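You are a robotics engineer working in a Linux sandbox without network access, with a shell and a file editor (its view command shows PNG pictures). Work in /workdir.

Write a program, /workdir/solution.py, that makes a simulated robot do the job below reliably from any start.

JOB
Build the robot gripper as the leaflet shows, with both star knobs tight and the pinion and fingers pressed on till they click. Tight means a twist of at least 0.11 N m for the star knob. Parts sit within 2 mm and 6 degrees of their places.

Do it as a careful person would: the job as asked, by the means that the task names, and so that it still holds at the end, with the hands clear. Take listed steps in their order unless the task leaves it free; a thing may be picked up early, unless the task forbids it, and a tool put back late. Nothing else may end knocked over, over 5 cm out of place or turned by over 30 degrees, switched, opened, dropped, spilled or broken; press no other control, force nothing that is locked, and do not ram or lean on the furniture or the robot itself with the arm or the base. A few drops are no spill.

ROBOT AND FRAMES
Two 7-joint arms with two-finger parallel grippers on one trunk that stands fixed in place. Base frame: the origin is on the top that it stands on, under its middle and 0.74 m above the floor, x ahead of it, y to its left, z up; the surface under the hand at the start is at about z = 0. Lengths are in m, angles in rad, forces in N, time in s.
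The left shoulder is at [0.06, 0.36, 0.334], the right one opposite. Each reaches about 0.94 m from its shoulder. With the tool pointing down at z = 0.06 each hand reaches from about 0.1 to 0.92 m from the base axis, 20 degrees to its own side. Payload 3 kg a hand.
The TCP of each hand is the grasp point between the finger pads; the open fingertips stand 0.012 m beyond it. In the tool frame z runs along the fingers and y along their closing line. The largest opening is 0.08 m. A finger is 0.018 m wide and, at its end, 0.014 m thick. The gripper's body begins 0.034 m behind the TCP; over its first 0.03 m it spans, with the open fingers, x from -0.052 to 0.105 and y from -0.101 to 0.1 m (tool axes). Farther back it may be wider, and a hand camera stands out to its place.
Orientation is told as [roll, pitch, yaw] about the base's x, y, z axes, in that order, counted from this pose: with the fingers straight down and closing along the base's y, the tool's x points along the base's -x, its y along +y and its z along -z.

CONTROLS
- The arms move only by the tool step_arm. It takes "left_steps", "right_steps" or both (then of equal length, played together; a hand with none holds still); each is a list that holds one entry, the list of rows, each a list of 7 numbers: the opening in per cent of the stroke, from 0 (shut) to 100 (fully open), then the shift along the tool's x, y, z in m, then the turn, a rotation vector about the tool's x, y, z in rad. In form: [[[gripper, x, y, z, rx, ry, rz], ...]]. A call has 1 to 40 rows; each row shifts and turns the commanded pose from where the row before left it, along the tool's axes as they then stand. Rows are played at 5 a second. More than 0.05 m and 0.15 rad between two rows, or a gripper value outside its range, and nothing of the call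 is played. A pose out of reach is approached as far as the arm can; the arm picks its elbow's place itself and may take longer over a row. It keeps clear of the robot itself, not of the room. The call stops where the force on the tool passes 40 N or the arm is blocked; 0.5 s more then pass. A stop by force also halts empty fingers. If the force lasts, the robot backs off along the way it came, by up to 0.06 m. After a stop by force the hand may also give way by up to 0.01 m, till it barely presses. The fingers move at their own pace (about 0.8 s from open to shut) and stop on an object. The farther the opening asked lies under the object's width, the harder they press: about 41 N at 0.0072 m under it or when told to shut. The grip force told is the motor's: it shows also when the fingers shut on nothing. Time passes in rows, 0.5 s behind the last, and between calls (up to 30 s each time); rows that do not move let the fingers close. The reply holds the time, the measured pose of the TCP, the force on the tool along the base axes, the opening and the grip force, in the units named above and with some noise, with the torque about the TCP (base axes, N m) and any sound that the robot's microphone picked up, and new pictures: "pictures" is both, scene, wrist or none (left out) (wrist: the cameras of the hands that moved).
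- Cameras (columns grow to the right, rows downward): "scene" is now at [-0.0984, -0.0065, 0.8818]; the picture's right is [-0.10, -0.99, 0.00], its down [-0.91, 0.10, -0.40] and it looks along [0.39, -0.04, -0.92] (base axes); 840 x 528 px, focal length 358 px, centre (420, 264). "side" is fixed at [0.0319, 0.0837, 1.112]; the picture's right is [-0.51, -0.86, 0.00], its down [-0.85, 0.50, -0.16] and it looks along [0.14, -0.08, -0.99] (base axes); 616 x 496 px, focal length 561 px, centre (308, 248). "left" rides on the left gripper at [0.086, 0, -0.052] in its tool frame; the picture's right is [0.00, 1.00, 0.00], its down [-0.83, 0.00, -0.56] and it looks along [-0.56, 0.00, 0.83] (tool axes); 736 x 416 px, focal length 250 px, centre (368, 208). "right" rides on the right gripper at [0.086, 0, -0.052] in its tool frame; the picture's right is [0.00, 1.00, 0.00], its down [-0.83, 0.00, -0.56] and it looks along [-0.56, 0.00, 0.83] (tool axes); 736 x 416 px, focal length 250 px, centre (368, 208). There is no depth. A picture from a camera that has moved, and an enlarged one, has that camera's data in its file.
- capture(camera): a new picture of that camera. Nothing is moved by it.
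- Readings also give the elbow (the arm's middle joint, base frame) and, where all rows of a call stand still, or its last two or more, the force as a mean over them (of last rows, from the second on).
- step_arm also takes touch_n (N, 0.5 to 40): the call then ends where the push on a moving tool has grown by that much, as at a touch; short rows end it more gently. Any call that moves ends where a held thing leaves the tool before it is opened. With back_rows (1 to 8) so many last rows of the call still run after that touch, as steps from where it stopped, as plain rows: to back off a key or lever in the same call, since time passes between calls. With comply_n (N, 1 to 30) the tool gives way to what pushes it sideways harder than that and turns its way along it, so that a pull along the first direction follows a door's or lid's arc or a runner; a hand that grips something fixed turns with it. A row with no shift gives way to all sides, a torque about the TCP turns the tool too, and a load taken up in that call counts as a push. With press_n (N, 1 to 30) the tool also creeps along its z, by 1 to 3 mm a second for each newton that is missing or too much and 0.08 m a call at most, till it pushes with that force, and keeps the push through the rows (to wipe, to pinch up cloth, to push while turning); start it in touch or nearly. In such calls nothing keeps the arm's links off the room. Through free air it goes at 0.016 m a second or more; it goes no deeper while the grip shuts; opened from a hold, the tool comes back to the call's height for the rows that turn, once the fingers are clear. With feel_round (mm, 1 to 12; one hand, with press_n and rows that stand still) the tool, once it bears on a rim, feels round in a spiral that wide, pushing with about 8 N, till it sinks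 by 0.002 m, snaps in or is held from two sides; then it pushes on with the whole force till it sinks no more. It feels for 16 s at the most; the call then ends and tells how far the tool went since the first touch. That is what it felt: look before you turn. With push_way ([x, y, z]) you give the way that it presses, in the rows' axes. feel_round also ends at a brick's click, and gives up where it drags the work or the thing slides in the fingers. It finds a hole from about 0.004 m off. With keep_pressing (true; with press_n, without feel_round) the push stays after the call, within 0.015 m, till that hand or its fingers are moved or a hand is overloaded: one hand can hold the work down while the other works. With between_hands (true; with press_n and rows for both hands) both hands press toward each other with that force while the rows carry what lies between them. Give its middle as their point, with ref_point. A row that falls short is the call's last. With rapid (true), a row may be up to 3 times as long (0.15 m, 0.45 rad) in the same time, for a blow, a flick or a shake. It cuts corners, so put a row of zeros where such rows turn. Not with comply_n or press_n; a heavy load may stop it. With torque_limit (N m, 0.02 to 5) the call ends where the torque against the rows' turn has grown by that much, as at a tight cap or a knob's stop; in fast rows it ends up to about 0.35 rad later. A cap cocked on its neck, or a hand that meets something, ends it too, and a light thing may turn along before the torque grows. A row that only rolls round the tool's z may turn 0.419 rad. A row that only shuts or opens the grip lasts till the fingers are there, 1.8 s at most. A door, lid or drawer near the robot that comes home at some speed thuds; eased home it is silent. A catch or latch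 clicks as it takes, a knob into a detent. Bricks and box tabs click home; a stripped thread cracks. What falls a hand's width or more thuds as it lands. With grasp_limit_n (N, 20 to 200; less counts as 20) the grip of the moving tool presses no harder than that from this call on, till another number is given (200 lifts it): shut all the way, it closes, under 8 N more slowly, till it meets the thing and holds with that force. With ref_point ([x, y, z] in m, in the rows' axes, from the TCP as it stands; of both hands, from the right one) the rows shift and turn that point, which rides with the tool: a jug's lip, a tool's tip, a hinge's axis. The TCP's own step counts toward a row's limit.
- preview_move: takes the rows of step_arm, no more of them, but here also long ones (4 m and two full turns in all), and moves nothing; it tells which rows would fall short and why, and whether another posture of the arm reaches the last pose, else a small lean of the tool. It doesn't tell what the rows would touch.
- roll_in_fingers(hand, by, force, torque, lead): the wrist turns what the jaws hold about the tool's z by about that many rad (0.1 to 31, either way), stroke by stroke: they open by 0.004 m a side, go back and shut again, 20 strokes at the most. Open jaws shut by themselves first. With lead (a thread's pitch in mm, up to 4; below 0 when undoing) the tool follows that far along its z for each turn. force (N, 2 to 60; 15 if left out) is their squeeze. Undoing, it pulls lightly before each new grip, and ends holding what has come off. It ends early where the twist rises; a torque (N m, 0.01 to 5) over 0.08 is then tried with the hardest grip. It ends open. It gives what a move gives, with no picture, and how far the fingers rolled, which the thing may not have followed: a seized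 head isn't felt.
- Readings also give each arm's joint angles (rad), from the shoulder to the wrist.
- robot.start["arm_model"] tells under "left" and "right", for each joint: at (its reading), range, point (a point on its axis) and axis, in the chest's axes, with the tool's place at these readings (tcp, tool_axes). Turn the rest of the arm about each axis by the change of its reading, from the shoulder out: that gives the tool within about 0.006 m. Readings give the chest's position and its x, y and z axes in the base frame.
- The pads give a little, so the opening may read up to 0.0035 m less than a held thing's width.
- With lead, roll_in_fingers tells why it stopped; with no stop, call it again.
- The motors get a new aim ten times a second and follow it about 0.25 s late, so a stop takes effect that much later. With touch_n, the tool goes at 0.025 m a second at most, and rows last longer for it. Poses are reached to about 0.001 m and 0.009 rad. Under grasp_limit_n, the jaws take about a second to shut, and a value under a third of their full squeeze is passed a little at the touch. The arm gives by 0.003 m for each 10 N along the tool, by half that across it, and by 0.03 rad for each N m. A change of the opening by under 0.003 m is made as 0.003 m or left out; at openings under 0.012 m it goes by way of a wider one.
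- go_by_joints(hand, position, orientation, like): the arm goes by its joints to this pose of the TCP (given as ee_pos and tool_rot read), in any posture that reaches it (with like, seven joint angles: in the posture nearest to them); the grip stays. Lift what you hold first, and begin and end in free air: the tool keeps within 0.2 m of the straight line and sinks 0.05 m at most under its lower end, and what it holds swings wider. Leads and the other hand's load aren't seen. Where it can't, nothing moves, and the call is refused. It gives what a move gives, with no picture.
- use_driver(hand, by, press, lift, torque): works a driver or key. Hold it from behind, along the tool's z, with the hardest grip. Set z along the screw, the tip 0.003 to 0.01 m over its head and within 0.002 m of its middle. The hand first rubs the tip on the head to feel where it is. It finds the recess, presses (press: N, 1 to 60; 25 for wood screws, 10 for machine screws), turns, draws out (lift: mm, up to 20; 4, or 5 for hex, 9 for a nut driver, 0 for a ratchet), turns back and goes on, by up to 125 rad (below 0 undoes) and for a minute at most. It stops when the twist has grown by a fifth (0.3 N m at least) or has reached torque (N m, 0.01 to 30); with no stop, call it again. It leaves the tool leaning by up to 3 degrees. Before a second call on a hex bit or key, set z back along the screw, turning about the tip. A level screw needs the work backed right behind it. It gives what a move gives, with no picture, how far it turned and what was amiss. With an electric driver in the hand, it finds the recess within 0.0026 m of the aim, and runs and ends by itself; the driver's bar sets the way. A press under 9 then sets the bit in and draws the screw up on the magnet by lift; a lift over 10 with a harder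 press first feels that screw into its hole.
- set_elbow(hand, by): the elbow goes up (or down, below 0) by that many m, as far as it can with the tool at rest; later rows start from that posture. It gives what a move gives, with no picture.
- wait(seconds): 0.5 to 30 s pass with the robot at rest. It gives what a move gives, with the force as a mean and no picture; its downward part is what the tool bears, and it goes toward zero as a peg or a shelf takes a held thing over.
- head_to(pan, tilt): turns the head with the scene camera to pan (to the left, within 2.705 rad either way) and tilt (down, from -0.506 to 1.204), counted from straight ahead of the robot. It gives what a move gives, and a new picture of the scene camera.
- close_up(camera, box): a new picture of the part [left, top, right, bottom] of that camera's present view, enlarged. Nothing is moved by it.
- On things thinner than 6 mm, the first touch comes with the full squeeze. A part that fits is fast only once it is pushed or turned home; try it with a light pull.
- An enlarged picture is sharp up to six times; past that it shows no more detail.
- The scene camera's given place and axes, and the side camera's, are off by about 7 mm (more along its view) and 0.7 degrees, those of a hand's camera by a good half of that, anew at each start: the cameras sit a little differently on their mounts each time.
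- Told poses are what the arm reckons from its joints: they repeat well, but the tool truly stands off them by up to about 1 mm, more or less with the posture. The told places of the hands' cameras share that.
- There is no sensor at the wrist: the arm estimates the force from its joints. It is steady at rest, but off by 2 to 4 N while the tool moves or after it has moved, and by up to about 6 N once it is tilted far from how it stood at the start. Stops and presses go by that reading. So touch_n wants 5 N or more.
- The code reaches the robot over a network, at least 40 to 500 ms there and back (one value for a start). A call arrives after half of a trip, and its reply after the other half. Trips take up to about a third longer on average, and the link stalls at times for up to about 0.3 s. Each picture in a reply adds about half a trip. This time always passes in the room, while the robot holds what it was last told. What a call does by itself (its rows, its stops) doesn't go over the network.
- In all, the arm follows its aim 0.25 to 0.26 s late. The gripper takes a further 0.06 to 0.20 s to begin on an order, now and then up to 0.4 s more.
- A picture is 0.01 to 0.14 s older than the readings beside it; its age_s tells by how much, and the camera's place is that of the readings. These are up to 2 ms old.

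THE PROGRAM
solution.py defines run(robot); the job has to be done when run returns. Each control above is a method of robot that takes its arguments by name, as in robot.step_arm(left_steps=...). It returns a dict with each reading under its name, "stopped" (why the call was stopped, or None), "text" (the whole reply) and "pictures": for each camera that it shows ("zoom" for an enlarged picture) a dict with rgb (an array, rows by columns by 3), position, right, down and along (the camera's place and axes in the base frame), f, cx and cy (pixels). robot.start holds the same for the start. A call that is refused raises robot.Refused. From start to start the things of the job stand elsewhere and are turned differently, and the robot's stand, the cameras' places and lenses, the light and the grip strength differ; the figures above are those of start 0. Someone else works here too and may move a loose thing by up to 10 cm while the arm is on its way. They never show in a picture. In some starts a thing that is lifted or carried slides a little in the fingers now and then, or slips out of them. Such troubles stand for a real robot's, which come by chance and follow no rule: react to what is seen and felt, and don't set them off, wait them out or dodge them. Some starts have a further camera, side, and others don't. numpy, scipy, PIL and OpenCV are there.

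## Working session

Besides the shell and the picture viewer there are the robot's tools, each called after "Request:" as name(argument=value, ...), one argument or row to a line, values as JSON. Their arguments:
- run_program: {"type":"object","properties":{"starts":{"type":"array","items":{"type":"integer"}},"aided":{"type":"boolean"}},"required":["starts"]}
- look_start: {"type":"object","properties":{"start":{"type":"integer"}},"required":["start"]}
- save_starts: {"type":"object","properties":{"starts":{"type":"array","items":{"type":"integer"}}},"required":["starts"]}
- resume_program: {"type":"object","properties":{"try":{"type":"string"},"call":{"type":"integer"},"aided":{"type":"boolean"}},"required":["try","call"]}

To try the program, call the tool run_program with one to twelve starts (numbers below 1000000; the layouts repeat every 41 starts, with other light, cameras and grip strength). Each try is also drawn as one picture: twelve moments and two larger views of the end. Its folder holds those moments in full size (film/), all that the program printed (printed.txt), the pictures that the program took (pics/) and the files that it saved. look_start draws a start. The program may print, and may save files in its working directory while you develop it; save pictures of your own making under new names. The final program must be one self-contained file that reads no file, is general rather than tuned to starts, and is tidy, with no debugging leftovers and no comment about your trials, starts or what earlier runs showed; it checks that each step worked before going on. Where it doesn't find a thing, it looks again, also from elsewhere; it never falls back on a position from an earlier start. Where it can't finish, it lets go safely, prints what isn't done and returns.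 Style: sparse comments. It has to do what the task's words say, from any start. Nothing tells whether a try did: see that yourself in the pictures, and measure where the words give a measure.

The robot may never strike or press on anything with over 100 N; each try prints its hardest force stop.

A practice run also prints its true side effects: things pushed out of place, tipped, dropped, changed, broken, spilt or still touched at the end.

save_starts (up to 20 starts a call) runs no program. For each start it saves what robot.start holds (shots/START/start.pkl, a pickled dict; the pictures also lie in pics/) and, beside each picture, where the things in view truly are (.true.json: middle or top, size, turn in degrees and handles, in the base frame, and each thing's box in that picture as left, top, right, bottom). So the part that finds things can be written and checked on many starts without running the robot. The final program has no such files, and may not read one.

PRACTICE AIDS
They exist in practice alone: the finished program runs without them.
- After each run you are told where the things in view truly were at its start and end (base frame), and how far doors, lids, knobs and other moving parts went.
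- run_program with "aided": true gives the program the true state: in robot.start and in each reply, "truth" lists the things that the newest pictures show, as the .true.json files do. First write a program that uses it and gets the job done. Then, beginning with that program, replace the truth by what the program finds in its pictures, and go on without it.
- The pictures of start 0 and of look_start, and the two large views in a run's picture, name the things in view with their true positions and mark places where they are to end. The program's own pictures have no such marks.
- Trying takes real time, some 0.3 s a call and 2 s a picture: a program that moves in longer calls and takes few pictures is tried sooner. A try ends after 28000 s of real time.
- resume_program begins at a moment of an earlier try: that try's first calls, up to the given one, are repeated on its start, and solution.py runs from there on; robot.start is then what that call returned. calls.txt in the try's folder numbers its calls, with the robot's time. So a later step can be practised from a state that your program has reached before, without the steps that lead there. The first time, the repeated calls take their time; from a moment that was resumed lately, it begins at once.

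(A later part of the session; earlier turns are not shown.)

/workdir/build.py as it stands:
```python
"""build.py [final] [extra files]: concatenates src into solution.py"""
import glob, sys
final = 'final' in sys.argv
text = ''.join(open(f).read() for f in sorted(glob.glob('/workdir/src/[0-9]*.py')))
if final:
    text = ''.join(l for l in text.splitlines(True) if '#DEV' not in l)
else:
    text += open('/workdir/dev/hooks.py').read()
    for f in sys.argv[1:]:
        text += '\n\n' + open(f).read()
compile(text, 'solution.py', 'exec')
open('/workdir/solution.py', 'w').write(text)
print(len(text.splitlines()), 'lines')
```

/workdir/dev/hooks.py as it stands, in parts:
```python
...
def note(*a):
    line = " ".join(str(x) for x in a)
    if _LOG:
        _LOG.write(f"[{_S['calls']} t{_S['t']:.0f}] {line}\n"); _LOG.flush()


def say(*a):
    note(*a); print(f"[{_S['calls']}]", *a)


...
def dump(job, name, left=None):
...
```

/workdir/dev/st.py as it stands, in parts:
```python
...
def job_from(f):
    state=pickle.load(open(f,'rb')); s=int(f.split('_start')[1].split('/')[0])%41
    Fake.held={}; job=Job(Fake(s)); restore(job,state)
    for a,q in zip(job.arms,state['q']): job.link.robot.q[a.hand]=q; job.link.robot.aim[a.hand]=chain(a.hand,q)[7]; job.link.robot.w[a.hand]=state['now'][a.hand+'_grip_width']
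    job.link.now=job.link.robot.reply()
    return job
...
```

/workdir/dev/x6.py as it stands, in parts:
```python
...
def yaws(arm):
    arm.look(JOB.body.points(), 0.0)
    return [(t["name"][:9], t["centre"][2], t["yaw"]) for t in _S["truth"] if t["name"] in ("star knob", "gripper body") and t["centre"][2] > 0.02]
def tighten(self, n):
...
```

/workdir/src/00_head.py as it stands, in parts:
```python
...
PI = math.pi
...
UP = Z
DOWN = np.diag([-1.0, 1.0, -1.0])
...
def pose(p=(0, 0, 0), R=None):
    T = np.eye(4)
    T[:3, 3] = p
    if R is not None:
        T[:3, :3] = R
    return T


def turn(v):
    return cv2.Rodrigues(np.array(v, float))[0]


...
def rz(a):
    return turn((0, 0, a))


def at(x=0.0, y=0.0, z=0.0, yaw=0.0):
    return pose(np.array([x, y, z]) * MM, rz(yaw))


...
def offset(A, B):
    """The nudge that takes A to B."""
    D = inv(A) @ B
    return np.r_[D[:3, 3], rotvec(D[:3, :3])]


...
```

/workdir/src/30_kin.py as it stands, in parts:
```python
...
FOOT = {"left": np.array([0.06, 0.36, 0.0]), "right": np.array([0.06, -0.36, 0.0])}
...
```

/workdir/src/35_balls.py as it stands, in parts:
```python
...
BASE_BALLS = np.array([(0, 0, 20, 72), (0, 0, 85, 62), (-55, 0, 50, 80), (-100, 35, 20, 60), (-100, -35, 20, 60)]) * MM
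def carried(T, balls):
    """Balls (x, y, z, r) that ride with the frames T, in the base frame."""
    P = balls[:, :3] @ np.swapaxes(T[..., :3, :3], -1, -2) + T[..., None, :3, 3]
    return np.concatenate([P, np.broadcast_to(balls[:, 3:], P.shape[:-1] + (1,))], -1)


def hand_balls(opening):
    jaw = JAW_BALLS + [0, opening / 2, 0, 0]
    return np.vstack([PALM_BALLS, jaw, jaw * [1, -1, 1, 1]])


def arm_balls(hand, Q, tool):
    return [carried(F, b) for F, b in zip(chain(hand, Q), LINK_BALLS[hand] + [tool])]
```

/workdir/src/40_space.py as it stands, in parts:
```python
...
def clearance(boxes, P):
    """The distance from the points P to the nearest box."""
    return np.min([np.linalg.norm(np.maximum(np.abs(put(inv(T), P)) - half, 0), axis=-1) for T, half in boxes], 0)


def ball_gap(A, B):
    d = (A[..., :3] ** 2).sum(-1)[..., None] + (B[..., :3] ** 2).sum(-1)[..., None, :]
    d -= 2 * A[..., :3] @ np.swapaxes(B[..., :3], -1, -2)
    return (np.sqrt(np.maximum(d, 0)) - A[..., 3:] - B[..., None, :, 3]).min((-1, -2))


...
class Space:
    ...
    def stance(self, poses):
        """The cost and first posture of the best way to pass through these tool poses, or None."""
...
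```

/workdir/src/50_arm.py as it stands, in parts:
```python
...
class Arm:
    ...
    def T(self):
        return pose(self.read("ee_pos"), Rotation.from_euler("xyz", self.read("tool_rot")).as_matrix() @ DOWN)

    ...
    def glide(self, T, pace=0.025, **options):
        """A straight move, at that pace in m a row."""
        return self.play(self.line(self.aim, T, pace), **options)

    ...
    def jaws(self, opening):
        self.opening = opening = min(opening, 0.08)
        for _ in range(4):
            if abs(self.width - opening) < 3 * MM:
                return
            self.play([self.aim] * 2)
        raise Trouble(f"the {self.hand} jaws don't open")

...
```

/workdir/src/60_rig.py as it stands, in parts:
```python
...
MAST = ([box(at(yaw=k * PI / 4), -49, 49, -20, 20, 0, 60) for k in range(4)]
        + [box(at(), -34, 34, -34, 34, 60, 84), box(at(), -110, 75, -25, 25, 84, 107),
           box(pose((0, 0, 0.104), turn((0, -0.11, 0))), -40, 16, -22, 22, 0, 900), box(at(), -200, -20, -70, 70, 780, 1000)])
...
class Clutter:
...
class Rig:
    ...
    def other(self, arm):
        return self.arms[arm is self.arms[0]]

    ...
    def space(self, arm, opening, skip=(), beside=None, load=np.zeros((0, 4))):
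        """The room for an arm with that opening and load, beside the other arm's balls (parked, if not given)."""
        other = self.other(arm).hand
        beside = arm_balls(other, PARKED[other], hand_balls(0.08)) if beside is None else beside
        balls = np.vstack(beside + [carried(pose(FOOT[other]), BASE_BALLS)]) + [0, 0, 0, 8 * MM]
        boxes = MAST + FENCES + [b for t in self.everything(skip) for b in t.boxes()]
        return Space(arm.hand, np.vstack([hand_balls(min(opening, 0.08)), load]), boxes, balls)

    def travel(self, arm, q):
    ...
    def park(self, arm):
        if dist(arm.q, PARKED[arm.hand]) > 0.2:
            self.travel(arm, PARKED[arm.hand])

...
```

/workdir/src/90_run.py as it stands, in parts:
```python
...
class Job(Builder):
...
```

```bash
cd /workdir && grep -v -E "   rows|swing|      >|member|  low|identify" runs/025_start9/log.txt | sed -E 's/stops so far: 1, the hardest at 40 N \| //; s/follow ([0-9.]+) \[[^]]*\]/f \1/; s/  +/ /g; s/gripper b/b/; s/star knob/k/' | grep -E "^\[" | cut -c1-190 | tail -n +27 | head -76
```

```text
[314 t540] f 0.33 tcp [ 0.6 0.7 14.8] q7 -1.24 [-4.4 1.1 18.7] [ 0.15 -0.06 0.26] 0.0186 [(0.03, -88.0), (0.06, -86.0)]
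[316 t543] f 0.34 tcp [ 0.7 0.3 13.8] q7 -1.03 [-3.6 1.6 18.8] [-0.15 -0.17 0.08] 0.0186 [(0.03, -88.0), (0.06, -100.0)]
[318 t545] f 0.38 tcp [ 0.9 0.3 13.7] q7 -0.81 [-4.6 0.1 21.7] [0.12 0.11 0.07] 0.0186 [(0.03, -88.0), (0.06, -115.0)]
[320 t548] f 0.45 tcp [ 0.6 0.1 13.7] q7 -0.6 [-3.8 0. 20.5] [ 0.19 -0.07 0.23] 0.0186 [(0.03, -88.0), (0.06, -129.0)]
[322 t550] f 0.43 tcp [ 0.8 -0.6 13.6] q7 -0.38 [-4.1 0. 19.4] [ 0.09 0.15 -0.05] 0.0186 [(0.03, -88.0), (0.06, -143.0)]
[324 t553] f 0.43 tcp [ 1. -0.8 13.6] q7 -0.16 [-4.3 -1.2 20.4] [0.36 0.05 0.13] 0.0186 [(0.03, -88.0), (0.06, -158.0)]
[326 t556] f 0.38 tcp [ 0.7 -1.3 13.5] q7 0.06 [-6.4 2.7 20.4] [ 0.18 -0.01 0.15] 0.0186 [(0.03, -88.0), (0.06, -172.0)]
[329 t560] f 0.41 tcp [-2.1 0.2 27.4] q7 0.11 [-1.5 -2. -0.7] [ 0.08 -0.18 0.15] 0.0267 [(0.03, -88.0), (0.06, -172.0)]
[335 t570] f 0.32 tcp [-0.7 -0.4 12.3] q7 -1.53 [ 0.5 3.8 19.2] [0.26 0.18 0.22] 0.0188 [(0.03, -88.0), (0.06, 175.0)]
[337 t572] f 0.39 tcp [-0.4 -0.1 12.3] q7 -1.31 [-1. 0.5 19.4] [0.18 0.11 0.28] 0.0188 [(0.03, -91.0), (0.06, 161.0)]
[339 t575] f 0.34 tcp [-1.5 0.2 12.3] q7 -1.1 [-1.5 1.6 19. ] [ 0.14 -0.01 0.29] 0.0188 [(0.03, -92.0), (0.06, 147.0)]
[342 t579] f 0.35 tcp [-1.9 -2.8 27.3] q7 -1.05 [-0.1 -2.6 0.4] [ 0.17 -0.01 0.02] 0.0267 [(0.03, -93.0), (0.06, 147.0)]
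[348 t588] f 0.31 tcp [-0.5 -2. 12.6] q7 -1.81 [-1.9 6.1 19.6] [ 0.27 -0.28 0.04] 0.0188 [(0.031, -93.0), (0.06, 132.0)]
[350 t591] f 0.35 tcp [-1.5 -1.7 12.4] q7 -1.59 [-1.8 3.2 20.2] [ 0.51 -0.17 0.21] 0.0188 [(0.03, -99.0), (0.06, 117.0)]
[353 t595] f 0.31 tcp [-2. -2.4 27.6] q7 -1.55 [-0.3 -2. -0.2] [ 0.14 -0.01 -0.01] 0.0267 [(0.03, -99.0), (0.06, 116.0)]
[359 t604] f 0.36 tcp [ 0.3 -1.9 12.9] q7 -2.09 [-3.8 8.2 20.5] [ 0.62 -0.04 0.15] 0.0186 [(0.03, -99.0), (0.06, 101.0)]
[361 t606] f 0.32 tcp [-0.1 -1.5 12.7] q7 -1.86 [-5.2 5.4 19.7] [ 0.22 -0.11 0.15] 0.0188 [(0.031, -97.0), (0.06, 87.0)]
[363 t609] f 0.36 tcp [-0.8 -1.2 12.4] q7 -1.65 [-4.4 5. 19.8] [ 0.41 -0.23 0.12] 0.0186 [(0.03, -97.0), (0.06, 72.0)]
[365 t611] f 0.35 tcp [-1.3 -1.1 12.2] q7 -1.43 [-2.4 5.2 21.2] [ 0.33 -0.18 0.16] 0.0186 [(0.03, -98.0), (0.06, 57.0)]
[367 t614] f 0.33 tcp [-1.5 -1.2 12.2] q7 -1.23 [-1.3 -0.3 16.4] [0.37 0.01 0.25] 0.0186 [(0.03, -105.0), (0.06, 43.0)]
[370 t618] f 0.34 tcp [-4.1 -1.9 28.5] q7 -1.16 [-0.5 -3.1 -0.9] [ 0.21 0. -0.08] 0.0267 [(0.03, -105.0), (0.06, 43.0)]
[372 t623] TROUBLE Trouble("the jaws don't get round the knob") 
[379 t630] f 0.36 tcp [-0.5 0.4 35.6] q7 -2.32 [-0.8 -1.6 0.4] [-0.12 -0.14 0.13] 0.0267 [(0.03, -106.0), (0.06, 43.0)]
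[385 t640] f 0.29 tcp [-0.2 0.8 18.4] q7 -2.13 [-2.2 2.9 21.6] [0.3 0.06 0.18] 0.0183 [(0.031, -105.0), (0.06, 29.0)]
[387 t643] f 0.21 tcp [-0.4 0.4 18.3] q7 -1.91 [-2.4 2.7 20.6] [ 0.22 -0.08 0.14] 0.0183 [(0.03, -105.0), (0.06, 15.0)]
[389 t646] f 0.29 tcp [ 0.2 1.4 18.3] q7 -1.68 [-4.5 3.1 22.1] [ 0.07 -0.06 0.12] 0.0183 [(0.03, -105.0), (0.06, 1.0)]
[391 t648] f 0.31 tcp [-0.6 1.1 18.2] q7 -1.47 [-2. 2.2 22.9] [ 0.16 -0.21 0.1 ] 0.0183 [(0.03, -105.0), (0.06, -14.0)]
[393 t651] f 0.36 tcp [-0.1 0.7 18.2] q7 -1.24 [-3.9 2.5 21.6] [-0.01 0.16 0.16] 0.0183 [(0.03, -105.0), (0.06, -28.0)]
[395 t654] f 0.34 tcp [ 1.4 0.7 18.1] q7 -1.03 [-2. -0.3 22.1] [0.03 0.01 0.16] 0.0183 [(0.03, -105.0), (0.06, -42.0)]
[397 t657] f 0.41 tcp [ 1.3 0.6 18.1] q7 -0.81 [-2.4 1.6 20.8] [0.03 0.09 0.21] 0.0183 [(0.03, -105.0), (0.06, -56.0)]
[399 t660] f 0.29 tcp [ 0.4 -0.4 18.1] q7 -0.6 [-4.2 -0.7 20.5] [0. 0.02 0.19] 0.0183 [(0.03, -106.0), (0.059, -70.0)]
[401 t662] f 0.28 tcp [ 0.8 -1.2 18.1] q7 -0.37 [-3.8 0. 20.4] [ 0.1 -0.21 0.38] 0.0183 [(0.03, -106.0), (0.059, -83.0)]
[404 t667] f 0.28 tcp [-2.2 -2. 27.4] q7 -0.34 [-0.8 -2. 0.5] [ 0.17 -0.17 0.04] 0.0273 [(0.03, -106.0), (0.059, -83.0)]
[410 t676] f 0.33 tcp [-0.4 0.3 11.2] q7 -2.17 [-4.4 2.4 19.2] [ 0.5 -0.07 0.34] 0.0186 [(0.03, -110.0), (0.059, -97.0)]
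[412 t679] f 0.3 tcp [-1.1 0.2 11.2] q7 -1.95 [-3.7 1.9 21.5] [ 0.29 -0.03 0.58] 0.0186 [(0.03, -113.0), (0.059, -111.0)]
[415 t684] f 0.3 tcp [-1.7 0.5 27.3] q7 -1.9 [ 0.2 -2.4 0.5] [0.06 0.13 0.12] 0.0267 [(0.03, -113.0), (0.059, -111.0)]
[421 t693] f 0.36 tcp [-0.8 0.3 11.1] q7 -2.31 [-4. 3.8 19.8] [ 0.19 -0.01 0.39] 0.0186 [(0.03, -121.0), (0.059, -123.0)]
[424 t697] f 0.41 tcp [-0. -0.2 27.8] q7 -2.27 [ 0.4 -1.9 0. ] [ 0.14 -0.1 0.01] 0.0267 [(0.03, -121.0), (0.059, -124.0)]
[430 t706] f 0.4 tcp [ 0.1 -0.6 11.2] q7 -2.35 [-4.1 2.5 21.2] [ 0.51 -0.2 0.44] 0.0188 [(0.03, -121.0), (0.059, -136.0)]
[432 t709] f 0.39 tcp [ 0.1 -0.3 11.1] q7 -2.13 [-5.2 0.9 19.9] [0.52 0.09 0.43] 0.0188 [(0.03, -133.0), (0.059, -150.0)]
[435 t714] f 0.4 tcp [-2.3 -0.2 28.3] q7 -2.07 [-1.6 -1.8 -0.1] [ 0.12 -0.17 0.02] 0.0267 [(0.03, -133.0), (0.059, -150.0)]
[441 t723] f 0.37 tcp [-0.8 1.6 10.9] q7 -1.95 [-4.8 1.2 18. ] [0.36 0.13 0.42] 0.0188 [(0.03, -134.0), (0.059, -163.0)]
[443 t726] f 0.38 tcp [-0.5 1.3 10.9] q7 -1.73 [-4.7 2.2 22.3] [ 0.28 -0.23 0.57] 0.0188 [(0.03, -134.0), (0.059, -176.0)]
[445 t728] f 0.35 tcp [-0.1 1.2 11.1] q7 -1.52 [-3.6 1.1 18.7] [ 0.27 -0.16 0.51] 0.0186 [(0.03, -139.0), (0.059, 172.0)]
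[448 t734] f 0.31 tcp [-2.1 1.2 27.7] q7 -1.46 [-0.9 -1.6 -0.1] [-0.04 -0.16 -0.03] 0.0267 [(0.03, -139.0), (0.059, 172.0)]
[448 t734] holds 1
[454 t750] held True
[455 t750] f 0.35 tcp [-1.1 1.7 27.4] q7 -1.46 [-1.1 -1.5 -0.2] [-0.05 -0.17 -0.02] 0.0267 [(0.03, -139.0), (0.059, 172.0)]
[458 t754] before [('b', 0.03, -139.0), ('k', 0.059, 173.0)]
[460 t769] 0.05 fingers rolled: 0.471 | strokes: 2 | stopped: the twist at the wrist rose to the torque asked for [('b', 0.03, -139.0), ('k', 0.059, 136.0)] [ 0.1 1.5 10.9]
[462 t792] 0.11 fingers rolled: 1.571 | strokes: 2 | stopped: the twist at the wrist rose to the torque asked for [('b', 0.03, -139.0), ('k', 0.059, 43.0)] [ 0.7 0.7 10.9]
[464 t804] 0.11 fingers rolled: 0.035 | strokes: 2 | stopped: the twist at the wrist rose to the torque asked for [('b', 0.03, -139.0), ('k', 0.059, 39.0)] [ 0.7 0.1 10.8]
[466 t818] 0.15 fingers rolled: 0.401 | strokes: 2 | stopped: the twist at the wrist rose to the torque asked for [('b', 0.03, -139.0), ('k', 0.059, 37.0)] [ 1.1 0.2 10.8]
[468 t851] 0.2 fingers rolled: 6.004 | strokes: 4 [('b', 0.03, -139.0), ('k', 0.059, 8.0)] [ 0.8 0.8 11.9]
[470 t894] 0.2 fingers rolled: 6.004 | strokes: 6 [('b', 0.03, -139.0), ('k', 0.059, 8.0)] [ 1.1 1.1 12.6]
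[472 t927] 0.2 fingers rolled: 6.004 | strokes: 4 [('b', 0.03, -139.0), ('k', 0.059, 8.0)] [ 0.6 0.9 13.3]
[474 t957] 0.3 fingers rolled: 3.77 | strokes: 4 | stopped: the twist at the wrist rose to the torque asked for [('b', 0.03, -139.0), ('k', 0.059, 9.0)] [-0.1 0.4 14.2]
[476 t984] 0.4 fingers rolled: 2.897 | strokes: 4 | stopped: it turns too hard, or the strokes slip, at about 0.30 N m [('b', 0.03, -139.0), ('k', 0.059, 10.0)] [-0.5 0.5 15. ]
[478 t1012] 0.55 fingers rolled: 6.004 | strokes: 4 [('b', 0.03, -139.0), ('k', 0.059, 8.0)] [-0.2 0.7 15.6]
[480 t1040] 0.55 fingers rolled: 6.004 | strokes: 4 [('b', 0.03, -139.0), ('k', 0.059, 8.0)] [-0.1 1.7 17.3]
[482 t1068] 0.55 fingers rolled: 6.004 | strokes: 4 [('b', 0.03, -139.0), ('k', 0.059, 8.0)] [ 0.6 1.1 18.5]
[484 t1095] 0.75 fingers rolled: 3.142 | strokes: 4 | stopped: it turns too hard, or the strokes slip, at about 0.20 N m [('b', 0.03, -139.0), ('k', 0.059, 12.0)] [ 0. 0.3 19.4]
[486 t1124] 1.0 fingers rolled: 6.004 | strokes: 4 [('b', 0.03, -139.0), ('k', 0.059, 8.0)] [-0.1 0.7 20.6]
[488 t1153] 1.0 fingers rolled: 6.004 | strokes: 4 [('b', 0.03, -139.0), ('k', 0.059, 8.0)] [ 0.5 1.1 21.7]
[490 t1182] 1.0 fingers rolled: 6.004 | strokes: 4 [('b', 0.03, -139.0), ('k', 0.059, 8.0)] [ 0.2 1.2 21.5]
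```

```bash
cd /workdir && awk '/^\[9[89] /{f=1} f' runs/024_start0/log.txt | cut -c1-220 | head -60; ls runs/024_start0 | grep -E "s01[2-4]|state" | tr '\n' ' '
```

```text
[98 t153]    rows 3 miss [ 0.4  0.9  0.1  0.  -2.  -0. ] F [-0.4 -1.   0. ] w 0.0154
[99 t153] identify body right [np.float64(0.69)] [ 0.  -0.  -0.1] up [0. 0. 1.] z -0.2
[99 t153]   member rack 0.58 [ 0.3 -0.1  0.5  0.   0.   1.4]
[99 t153] ## fitting a rack
[99 t153] search rack None
[100 t156]    swing right [-0.1  -0.26  0.08 -2.57  0.02  2.07  0.54] miss 0.02 0.5 
[101 t158]    swing right [-0.7  -0.45  0.   -2.35  0.    1.4   0.8 ] miss 0.021 0.6 
[125 t172]    swing right [-0.11 -0.38  0.08 -2.5   0.03  1.88  0.55] miss 0.004 0.5 
[126 t173]    swing right [ 0.45 -0.31  0.17 -2.66  0.07  2.35  0.3 ] miss 0.007 0.6 
[127 t175]    rows 2 miss [ 0.1  0.4 -0.3  4.  -2.   3.2] F [-0.7 -2.7  0.2] w 0.08
[128 t175]   seen rack 0.48 [ 0.069 -0.001  0.018] up [0. 0. 1.] -91
[130 t175]   shift rack 365 225 5 [np.float64(5.1), np.float64(4.8), np.float64(4.8), np.float64(4.8), np.float64(5.2)]
[131 t180]    rows 2 miss [ 0.1  0.4 -0.2  4.  -2.   3.2] F [-0.7 -2.7  0.2] w 0.0213
[132 t182]    swing right [ 0.04  0.22  1.04 -2.7   0.71  2.3   1.3 ] miss 0.019 0.4 
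[133 t182] identify rack right [np.float64(0.74), np.float64(0.68)] [-0.8 -0.9  0.3] up [0. 0. 1.] z -0.2
[134 t187]       > step_arm {'touch_n': 12} right hand out of reach, approached as far as the arm can: row 16 (row 16: the arm would meet the robot's body; short by 0.004 m and 0.0 rad)
[134 t187]    rows 16 miss [ 0.4 -0.2 -4.4  0.8 -0.4 -0.8] F [ 0.6 -2.3  2. ] w 0.0213
[134 t187] TROUBLE Trouble('something is in the way next to the rack') 
[135 t188]    rows 3 miss [-0.1  0.7 -0.5 -2.  -5.  -0. ] F [ 0.  -0.4 -2.1] w 0.0213
[136 t188]   shift rack 365 0 0 []
[136 t188] TROUBLE Trouble('no hand gets to the rack') 
[137 t190]    rows 3 miss [ 0.  -0.2  0.6  0.   2.   0. ] F [-0.7 -1.2 -0.5] w 0.0213
[138 t190]   shift rack 365 0 0 []
[138 t190] TROUBLE Trouble('no hand gets to the rack') 
[139 t190]   shift rack 365 0 0 []
[139 t190] TROUBLE Trouble('no hand gets to the rack') 
[140 t190]   shift rack 365 0 0 []
[140 t190] TROUBLE Trouble('no hand gets to the rack') 
[141 t190]   shift rack 365 0 0 []
[141 t190] TROUBLE Trouble('no hand gets to the rack') 
[142 t190]   shift rack 365 0 0 []
[142 t190] TROUBLE Trouble('no hand gets to the rack') 
[143 t190]   shift rack 365 0 0 []
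[143 t190] TROUBLE Trouble('no hand gets to the rack') 
[144 t197]    swing right [-0.7  -0.45  0.   -2.35  0.    1.4   0.8 ] miss 0.005 0.5 
c0000_kit.state c0038_servo.state c0060_pinion.state c0081_rack.state c0099_rack.state c0134_trouble.state c0136_trouble.state c0138_trouble.state c0139_trouble.state c0140_trouble.state c0141_trouble.state c0142_trouble.state c0143_trouble.state s0133_see_rack.jpg s0133_see_rack.pkl 
```

```bash
cd /workdir && awk '/^\[6[6-9] /{f=1} f' runs/024_start2/log.txt | cut -c1-260 | grep -v "rows" | awk 'NR<=12 || /\[1(0[5-9]|1[0-9]|2[0-2]) /' | head -50
```

```text
[66 t130]    swing right [ 0.74  0.7  -1.9  -2.71  1.5   1.88  2.81] miss 0.003 0.4 
[67 t132]    swing right [ 0.86  1.19 -1.57 -2.98  1.51  1.95  2.4 ] miss 0.034 0.5 
[68 t132] identify servo right [np.float64(0.56), np.float64(0.51), np.float64(0.56)] [ -1.9 -12.    0. ] up [0. 0. 1.] z -0.6
[69 t135]    swing right [ 0.93  1.28 -1.79 -2.99  1.32  1.83  2.45] miss 0.016 0.5 
[70 t136]    swing right [ 0.86  0.78 -1.5  -2.99  1.2   1.39  2.53] miss 0.013 0.6 
[70 t136] REFUSED go_by_joints it found no way there; nothing moved
[71 t138]       > step_arm {} right hand out of reach, approached as far as the arm can: row 3 (row 3: the arm would meet the robot's body; short by 0.004 m and 0.035 rad)
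[71 t138] TROUBLE Trouble('the right arm took another posture') 
[73 t140]    swing right [-0.08  0.27 -0.59 -2.97  1.28  1.58  1.54] miss 0.018 0.5 
[74 t142]    swing right [-0.84 -0.16  0.12 -2.97  1.33  1.76  0.78] miss 0.023 0.6 
[75 t144]    swing right [-1.59 -0.58  0.83 -2.96  1.38  1.94  0.01] miss 0.076 0.4 
[76 t147]    swing right [-2.34 -1.01  1.55 -2.95  1.43  2.12 -0.75] miss 0.079 0.6 
[106 t199]    swing right [-0.7  -0.45  0.   -2.35  0.    1.4   0.8 ] miss 0.03 0.5 
[107 t201]    swing left [ 0.35 -0.39 -0.15 -2.61 -0.26  1.47 -0.7 ] miss 0.014 1.2 
[108 t203]    swing left [-0.27  0.13 -0.34 -2.36 -0.13  2.23 -0.33] miss 0.005 0.7 
[108 t203] REFUSED go_by_joints it found no way there; nothing moved
[109 t208]       > step_arm {} left hand out of reach, approached as far as the arm can: row 24 (row 24: the arm would meet the robot's body; short by 0.017 m and 0.035 rad)
[110 t208] identify pinion left [np.float64(0.3), np.float64(0.81)] [6.5 4.7 0.1] up [0. 0. 1.] z 0.1
[111 t213] TROUBLE Trouble('something is in the way next to the pinion') 
[115 t218]    swing left [-0.74  0.28 -0.53 -2.16 -0.11  2.37  0.03] miss 0.021 0.6 
[116 t221]    swing left [-0.01 -0.08 -0.28 -2.26 -0.05  1.89 -0.39] miss 0.01 0.4 
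[117 t223]    swing left [ 0.7  -0.45  0.   -2.35  0.    1.4  -0.8 ] miss 0.028 1.4 
[118 t226]    swing right [ 0.08 -0.14  0.17 -2.58  1.39  2.36  0.85] miss 0.075 0.2 
[119 t229]    swing right [ 0.83  0.18  0.37 -2.8   2.79  3.33  0.9 ] miss 0.166 0.6 
[120 t229] identify pinion right [np.float64(0.87), np.float64(0.87)] [-0.2  0.4 -0.3] up [0. 0. 1.] z -0.2
[121 t233]       > step_arm {'touch_n': 12} right hand out of reach, approached as far as the arm can: row 10 (row 10: the arm would meet the robot's body; short by 0.004 m and 0.0 rad)
[121 t233] TROUBLE Trouble('something is in the way next to the pinion') 
```

```bash
cd /workdir && cat src/35_balls.py | cut -c1-210; cat dev/st.py | head -40; grep -h "robot's body\|robot itself\|other arm\|out of reach" runs/0[12]*/log.txt | sed -E 's/^\[[0-9]+ t[0-9]+\] +//' | cut -c1-200 | sort | uniq -c | sort -rn | head
```

```text
def beads(n, a, b, r):
    return [(*p, r) for p in np.linspace(a, b, n)]


LINKS = [np.array(b) * MM for b in (
    beads(3, (0, 0, -170), (0, 0, -60), 58) + beads(2, (0, 0, 0), (0, -70, 0), 61),
    beads(2, (0, 0, 0), (0, 0, 70), 61) + beads(3, (0, -60, 0), (0, -170, 0), 59),
    beads(2, (0, 0, -100), (30, 20, -50), 60) + beads(2, (82, 0, 0), (82, 55, 0), 58),
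    beads(2, (0, 0, 0), (0, 0, 55), 58) + beads(2, (-55, 50, 20), (-82, 100, 0), 60),
    beads(2, (0, 0, -225), (0, 35, -185), 57) + beads(4, (0, 72, -145), (0, 92, -50), 38)
    + beads(2, (0, 25, 0), (0, 75, 0), 56),
    beads(2, (0, 0, 5), (44, 8, 8), 53) + beads(2, (88, -12, 0), (88, 36, 0), 48),
    [(0, 0, 75, 48), (42, 42, 82, 32), (-42, -42, 82, 32)])]
LINK_BALLS = {"right": LINKS,
              "left": [b * ([1, 1, -1, 1] if k % 2 else [1, -1, 1, 1]) for k, b in enumerate(LINKS)]}
PALM_BALLS = np.array(beads(11, (0, -84, -52), (0, 84, -52), 19) + beads(8, (0, -80, -76), (0, 80, -76), 24)
                      + beads(6, (0, -74, -98), (0, 74, -98), 29)
                      + beads(2, (-41, 0, -55), (-41, 0, -74), 19) + [(92, 0, -70, 23), (62, 0, -92, 22), (38, 0, -104, 22)]) * MM
JAW_BALLS = np.array([(x, y, 8, 4) for x in (-5.3, 0, 5.3) for y in (3.8, 10.2)]
                     + [(-2.5, 7.5, 0, 7.5), (2.5, 7.5, 0, 7.5), (0, 15, -11, 9.5), (0, 19, -25, 11)]) * MM
BASE_BALLS = np.array([(0, 0, 20, 72), (0, 0, 85, 62), (-55, 0, 50, 80), (-100, 35, 20, 60), (-100, -35, 20, 60)]) * MM


def carried(T, balls):
    """Balls (x, y, z, r) that ride with the frames T, in the base frame."""
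    P = balls[:, :3] @ np.swapaxes(T[..., :3, :3], -1, -2) + T[..., None, :3, 3]
    return np.concatenate([P, np.broadcast_to(balls[:, 3:], P.shape[:-1] + (1,))], -1)


def hand_balls(opening):
    jaw = JAW_BALLS + [0, opening / 2, 0, 0]
    return np.vstack([PALM_BALLS, jaw, jaw * [1, -1, 1, 1]])


def arm_balls(hand, Q, tool):
    return [carried(F, b) for F, b in zip(chain(hand, Q), LINK_BALLS[hand] + [tool])]
from diag import *
src=open('/workdir/dev/hooks.py').read()
exec(src[src.index('def restore'):src.index('STATE = None')])
def job_from(f):
    state=pickle.load(open(f,'rb')); s=int(f.split('_start')[1].split('/')[0])%41
    Fake.held={}; job=Job(Fake(s)); restore(job,state)
    for a,q in zip(job.arms,state['q']): job.link.robot.q[a.hand]=q; job.link.robot.aim[a.hand]=chain(a.hand,q)[7]; job.link.robot.w[a.hand]=state['now'][a.hand+'_grip_width']
    job.link.now=job.link.robot.reply()
    return job
def plan_picture(job,out,s=None):
    k=900; im=np.full((int(0.9*k),int(1.6*k),3),255,np.uint8)
    px=lambda P: np.c_[(0.75-P[:,1])*k,(0.75-P[:,0])*k].astype(np.int32)
    def poly(boxes,col,name=None):
        for T,h in boxes:
            C=put(T,np.array(list(itertools.product(*[(-a,a) for a in h]))))
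            cv2.polylines(im,[cv2.convexHull(px(C))],True,col,1)
        if name: cv2.putText(im,name,tuple(px(C[:1])[0].tolist()),0,0.4,col,1)
    poly(MAST,(0,0,0))
    for h in HANDS:
        for b in carried(pose(FOOT[h]),BASE_BALLS): cv2.circle(im,tuple(px(b[None,:3])[0].tolist()),int(b[3]*k),(150,150,150),1)
    for t in job.everything(): poly(t.boxes(),(0,0,255) if t.kind=='clutter' else (255,0,0) if t in job.bulky else (0,130,0),t.kind+(f"{t.size[2]*1000:.0f}" if t.kind=='clutter' else f"{t.merit:.1f}" if getattr(t,'merit',1)<1 else ''))
    cv2.imwrite(out,im)
def explain(job,kind):
    for t in job.loose(kind):
        for a in job.arms:
            print(kind,np.round(t.middle,3),a.hand,[why(job,a,t,lifted(G,max(MM-pad_height(G,g.width),0)),g.width) for g in FITS[kind].grips for k in range(0,SPINS.get(kind,1),max(SPINS.get(kind,1)//6,1)) for G in [t.T@at(yaw=2*PI*k/SPINS.get(kind,1))@g.T]])
            from collections import Counter
            print('   regrips',Counter(why(job,a,t,lifted(G,max(MM-pad_height(G,g.width),0)),g.width) for g in regrips(kind,t.T) for k in range(SPINS.get(kind,1) if kind=='cover' else 1) for G in [t.T@at(yaw=PI*k)@g.T]).most_common(8))
if __name__=='__main__':
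    job=job_from(sys.argv[1]); plan_picture(job,sys.argv[3] if len(sys.argv)>3 else '/workdir/v/p.png'); explain(job,sys.argv[2])
      8 > step_arm {'touch_n': 12} right hand out of reach, approached as far as the arm can: row 5 (row 5: the arm would meet the robot's body; short by 0.005 m and 0.0 rad)
      4 > step_arm {'touch_n': 12} right hand out of reach, approached as far as the arm can: row 10 (row 10: the arm would meet the robot's body; short by 0.003 m and 0.0 rad)
      2 > step_arm {'touch_n': 12} right hand out of reach, approached as far as the arm can: row 10 (row 10: the arm would meet the robot's body; short by 0.004 m and 0.0 rad)
      1 probe 3.14 0 0.25 (row 17: the arm would meet the robot's body; short by 0.009 m and 0.0 rad; no clear posture reaches the last pose from here)
      1 probe 3.14 0 0.12 (row 14: the arm would meet the robot's body; short by 0.007 m and 0.0 rad; no clear posture reaches the last pose from here; it does with the tool turned by [0.367, -0.367, 0.0] rad
      1 probe 3.14 0 0.03 (row 11: the arm would meet the robot's body; short by 0.006 m and 0.0 rad; no clear posture reaches the last pose from here)
      1 probe 3.14 -0.08 0.03 (row 14: the arm would meet the robot's body; short by 0.005 m and 0.0 rad; no clear posture reaches the last pose from here; it does with the tool turned by [0.192, -0.192, 0.0]
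      1 probe 3.14 -0.04 0.03 (row 12: the arm would meet the robot's body; short by 0.006 m and 0.0 rad; no clear posture reaches the last pose from here)
      1 probe 1.57 0.08 0.03 right hand would fall short: row 15, 16, 17, 18, 19, 20, 21, 22, 23, 24 (row 15: the arm would meet the robot's body; short by 0.009 m and 0.0 rad; no clear posture reaches the la
      1 probe 1.57 0 0.25 right hand would fall short: row 12, 13, 14, 15, 16, 17, 18, 19, 20, 21, 22, 23, 24 (row 12: the arm would meet the robot's body; short by 0.007 m and 0.0 rad; no clear posture reach
```

View /workdir/runs/024_start2/film.png

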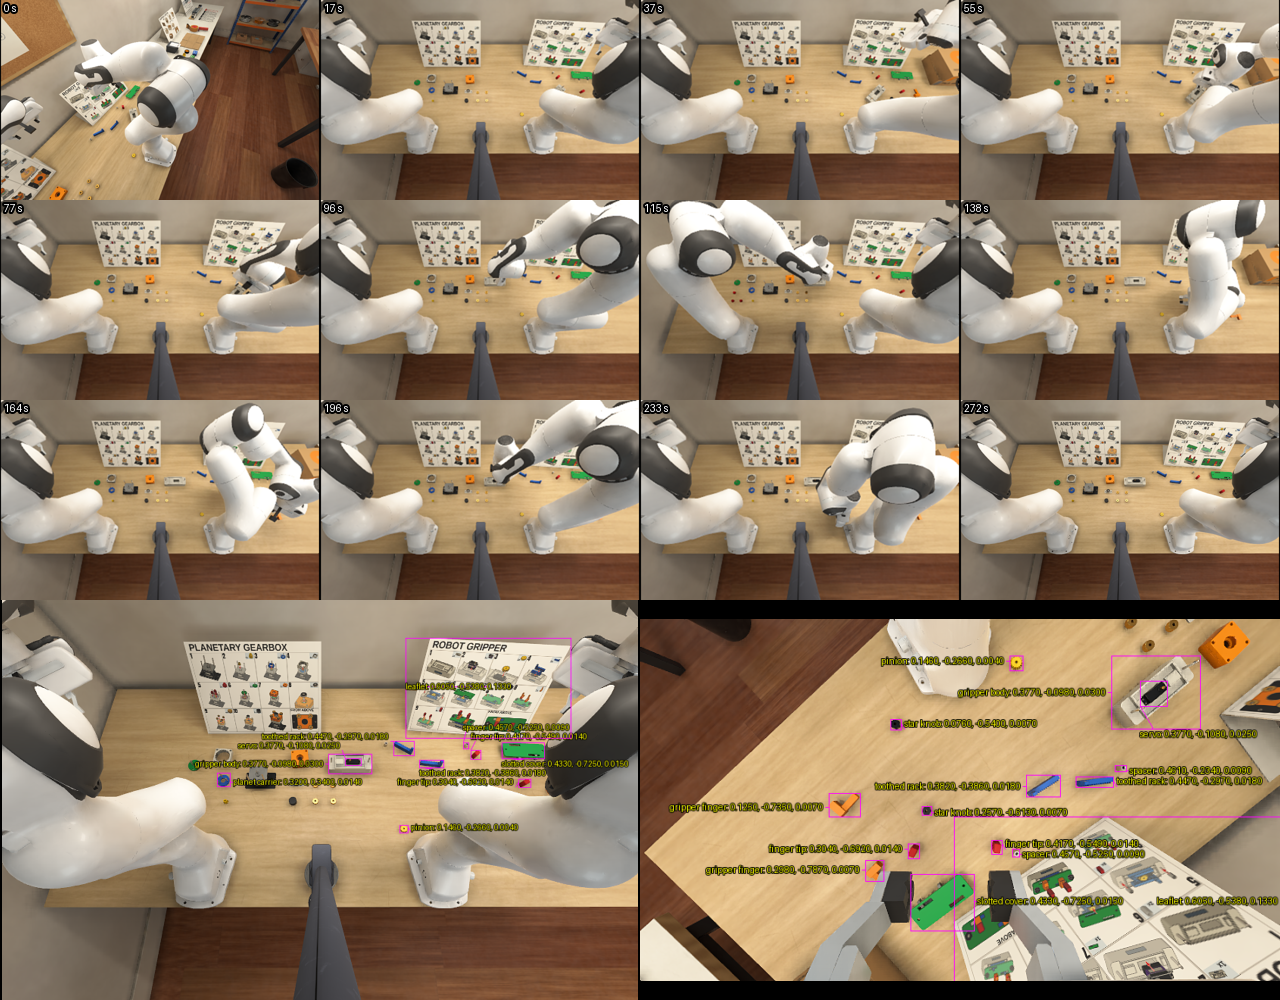

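```bash
cd /workdir && cat > dev/t33.py <<'E'
from st import *
def gaps(job, a, q=None):
    q = a.q if q is None else q
    L = arm_balls(a.hand, q, hand_balls(a.width)); out = []
    o = job.other(a).hand
    for k, B in enumerate(L):
        if k >= 2:
            out.append((float((clearance(MAST, B[:, :3]) - B[:, 3]).min()), f"L{k+1}-mast"))
            out.append((float(ball_gap(B, carried(pose(FOOT[o]), BASE_BALLS))), f"L{k+1}-obase"))
            out.append((float(ball_gap(B, np.vstack(arm_balls(o, job.other(a).q, hand_balls(.08))[:2]))), f"L{k+1}-oL12"))
        if k >= 4:
            out.append((float(ball_gap(B, carried(pose(FOOT[a.hand]), BASE_BALLS))), f"L{k+1}-base"))
            out += [(float(ball_gap(B, L[j])), f"L{k+1}-L{j+1}") for j in (0, 1)]
    return [(n, round(g * 1000)) for g, n in sorted(out)[:3]]
if __name__ == "__main__":
  for f, h in [("024_start0/c0134", 1), ("024_start2/c0071", 1), ("024_start2/c0111", 0), ("024_start2/c0121", 1), ("024_start2/c0125", 1), ("024_start2/c0129", 1)]:
    job = job_from(f"/workdir/runs/{f}_trouble.state"); a = job.arms[h]
    print(f, np.round(a.T[:3, 3], 3), np.round(a.T[:3, 0], 2), np.round(a.T[:3, 2], 2), np.round(a.q, 2), gaps(job, a))
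E
cd dev && python t33.py; grep -h "probe" ../runs/0*/log.txt | cut -c1-140 | head -40
```

```text
024_start0/c0134 [ 0.068 -0.032  0.034] [-0.71  0.01  0.71] [-0.71  0.01 -0.71] [ 0.27  0.53  0.89 -2.72  0.67  2.63  1.3 ] [('L8-mast', 6), ('L7-mast', 42), ('L5-mast', 79)]
024_start2/c0071 [ 0.212 -0.37   0.092] [ 0.94 -0.29 -0.2 ] [ 0.18  0.88 -0.43] [ 0.67  0.7  -1.3  -2.98  1.23  1.4   2.31] [('L8-base', 39), ('L8-L1', 43), ('L6-L1', 48)]
024_start2/c0111 [ 0.162 -0.256  0.018] [ 0.43  0.81 -0.4 ] [-0.2  -0.35 -0.91] [-0.84  0.81 -0.49 -2.07  0.22  3.07 -0.09] [('L8-obase', 50), ('L8-oL12', 75), ('L5-mast', 79)]
024_start2/c0121 [ 0.15  -0.231  0.033] [0.14 0.99 0.  ] [ 0.  0. -1.] [ 1.27  0.22 -0.02 -2.93  2.62  3.13  1.12] [('L8-base', 42), ('L7-L1', 51), ('L6-L1', 52)]
024_start2/c0125 [ 0.151 -0.229  0.034] [0.14 0.99 0.  ] [ 0.  0. -1.] [ 1.21  0.21  0.   -2.92  2.68  3.14  1.04] [('L8-base', 43), ('L6-L1', 52), ('L7-L1', 52)]
024_start2/c0129 [ 0.151 -0.23   0.033] [0.15 0.99 0.  ] [ 0.  0. -1.] [ 1.24  0.22 -0.02 -2.93  2.65  3.13  1.08] [('L8-base', 42), ('L6-L1', 52), ('L7-L1', 52)]
[25 t38] probe 1.57 0 0.03 right hand would fall short: row 6, 7, 8, 9, 10, 11, 12, 13, 14, 15, 16, 17, 18, 19, 20, 21, 22, 23, 24 (row 6: t
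[26 t38] probe 1.57 0 0.12 right hand would fall short: row 9, 10, 11, 12, 13, 14, 15, 16, 17, 18, 19, 20, 21, 22, 23, 24 (row 9: the arm wo
[27 t38] probe 1.57 0 0.25 right hand would fall short: row 12, 13, 14, 15, 16, 17, 18, 19, 20, 21, 22, 23, 24 (row 12: the arm would meet t
[28 t38] probe 1.57 -0.04 0.03 right hand would fall short: row 7, 8, 9, 10, 11, 12, 13, 14, 15, 16, 17, 18, 19, 20, 21, 22, 23, 24 (row 7: 
[29 t38] probe 1.57 -0.08 0.03 right hand would fall short: row 16, 17, 18, 19, 20, 21, 22, 23, 24 (row 16: the arm would meet the robot's b
[30 t38] probe 1.57 0.08 0.03 right hand would fall short: row 15, 16, 17, 18, 19, 20, 21, 22, 23, 24 (row 15: the arm would meet the robot'
[31 t38] probe 1.57 -0.12 0.03 every row is in reach
[22 t43] probe 3.14 0 0.03 (row 11: the arm would meet the robot's body; short by 0.006 m and 0.0 rad; no clear posture reaches the last pos
[23 t43] probe 3.14 0 0.12 (row 14: the arm would meet the robot's body; short by 0.007 m and 0.0 rad; no clear posture reaches the last pos
[24 t43] probe 3.14 0 0.25 (row 17: the arm would meet the robot's body; short by 0.009 m and 0.0 rad; no clear posture reaches the last pos
[25 t43] probe 3.14 -0.04 0.03 (row 12: the arm would meet the robot's body; short by 0.006 m and 0.0 rad; no clear posture reaches the last
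[26 t43] probe 3.14 -0.08 0.03 (row 14: the arm would meet the robot's body; short by 0.005 m and 0.0 rad; no clear posture reaches the last
[28 t48] probe 0 0 0.03 (row 6: the arm would meet the robot's body; short by 0.008 m and 0.0 rad; no clear posture reaches the last pose fr
[29 t48] probe 0 0 0.12 (row 8: the arm would meet the robot's body; short by 0.01 m and 0.0 rad; no clear posture reaches the last pose fro
[30 t48] probe 0 0 0.25 (row 12: the arm would meet the robot's body; short by 0.011 m and 0.0 rad; no clear posture reaches the last pose f
[31 t48] probe 0 -0.04 0.03 (row 8: the arm would meet the robot's body; short by 0.013 m and 0.0 rad; no clear posture reaches the last pos
[32 t48] probe 0 -0.08 0.03 (row 15: the arm would meet the robot's body; short by 0.012 m and 0.0 rad; no clear posture reaches the last po
```

```bash
cd /workdir && cat > dev/x7.py <<'E'
def run(robot):
    job = Job(robot); out = []
    job.clutter = [Clutter(at(600), (0.44, 2.4, 0.29))]
    for arm in job.arms: arm.glide(pose((-0.04, 0, max(0.36 - arm.T[2, 3], 0))) @ arm.T)
    for arm in job.arms: job.park(arm)
    arm = job.arms[1]; t0 = _time.time()
    for name, C, R0, azs in [("other", FOOT["left"], 0.33, (-100, -70, -40)), ("mast", np.zeros(3), 0.26, (60, 30, 0, -30)), ("own", FOOT["right"], 0.36, (60, 30, 0, -45, -90))]:
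        for az in np.radians(azs):
            u = np.array([math.cos(az), math.sin(az), 0]); P = C + u * R0
            opts = [(abs(q[6]) + c, q) for yaw in np.arange(4) * PI / 2 for s in [job.space(arm, 0.08).stance([pose(P + UP * 0.36, rz(az + yaw) @ DOWN)])] if s for c, q in [s]]
            if not opts: say("skip", name, az); continue
            try: job.travel(arm, min(opts, key=lambda o: o[0])[1])
            except Trouble as e: say("skip", name, az, e); continue
            arm.jaws(0.03)
            for yaw, tilt, z in [(0, 0, 0.02), (PI / 2, 0, 0.02), (-PI / 2, 0, 0.02), (PI, 0, 0.02), (0, 0.8, 0.02), (PI, 0.8, 0.02), (PI / 2, 0, 0.12), (0, 0, 0.12), (PI, 0, 0.12)]:
                R = turn(np.cross(UP, u) * tilt) @ rz(az + yaw) @ DOWN
                path = [arm.T, pose(arm.T[:3, 3], rz(az + yaw) @ DOWN), pose(P + UP * z, R)] + [pose(P + UP * z - u * 0.007 * k, R) for k in range(1, 37)]
                rows = [[37.5, *offset(a, b).tolist()] for a, b in zip(path, path[1:])]
                try: text = robot.preview_move(right_steps=[rows])["text"]
                except robot.Refused as e: text = "REF " + str(e)
                out.append((name, az, yaw, tilt, z, path[1:], arm.q, text))
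                note(name, round(az, 2), round(yaw, 2), tilt, z, round(_time.time() - t0), text[-230:])
                pickle.dump(out, open("probes.pkl", "wb"))
E
python build.py dev/x7.py
```

```text
2233 lines
```

Request:
run_program(
  starts=[9],
)

```text
start 9: the program ran to its end; ended at 65 s after 107 calls; force stops 0; side effects: none; picture: runs/026_start9/film.png
truly, at the start (base frame, m): gripper body middle [0.243, 0.012, 0.03], turned -79.0 degrees; servo middle [0.229, -0.132, 0.021], turned -112.0 degrees; slotted cover middle [0.375, -0.235, 0.015], turned -90.0 degrees; toothed rack middle [0.355, 0.159, 0.018], turned -17.0 degrees; spacer middle [0.373, -0.138, 0.009], turned 131.0 degrees; finger tip middle [0.431, 0.013, 0.014], turned -82.0 degrees; toothed rack middle [0.357, 0.028, 0.018], turned 163.0 degrees; spacer middle [0.167, -0.04, 0.009], turned 55.0 degrees; finger tip middle [0.127, -0.135, 0.014], turned -105.0 degrees; pinion middle [0.11, 0.116, 0.004], turned -64.0 degrees; star knob middle [0.272, 0.214, 0.007], turned -11.0 degrees; gripper finger middle [0.35, -0.086, 0.007], turned -66.0 degrees; star knob middle [0.285, -0.096, 0.007], turned -100.0 degrees; gripper finger middle [0.226, -0.246, 0.007], turned 24.0 degrees; leaflet middle [0.577, -0.082, 0.133], turned -89.0 degrees; thumb nut middle [0.25, 0.46, 0.007], turned -90.0 degrees
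truly, at the end (base frame, m): gripper body middle [0.243, 0.012, 0.03], turned -79.0 degrees; servo middle [0.229, -0.132, 0.021], turned -112.0 degrees; slotted cover middle [0.375, -0.235, 0.015], turned -90.0 degrees; toothed rack middle [0.355, 0.159, 0.018], turned -17.0 degrees; spacer middle [0.373, -0.138, 0.009], turned 131.0 degrees; finger tip middle [0.431, 0.013, 0.014], turned -82.0 degrees; toothed rack middle [0.357, 0.028, 0.018], turned 163.0 degrees; spacer middle [0.167, -0.04, 0.009], turned 55.0 degrees; finger tip middle [0.127, -0.135, 0.014], turned -105.0 degrees; pinion middle [0.11, 0.116, 0.004], turned -64.0 degrees; star knob middle [0.272, 0.214, 0.007], turned -11.0 degrees; gripper finger middle [0.35, -0.086, 0.007], turned -66.0 degrees; star knob middle [0.285, -0.096, 0.007], turned -100.0 degrees; gripper finger middle [0.226, -0.246, 0.007], turned 24.0 degrees; gearbox cover middle [0.35, 0.575, 0.012], turned -85.0 degrees; thumb nut middle [0.25, 0.52, 0.007], turned -90.0 degrees
[5] skip other -1.7453292519943295
[9] skip mast 1.0471975511965976
```

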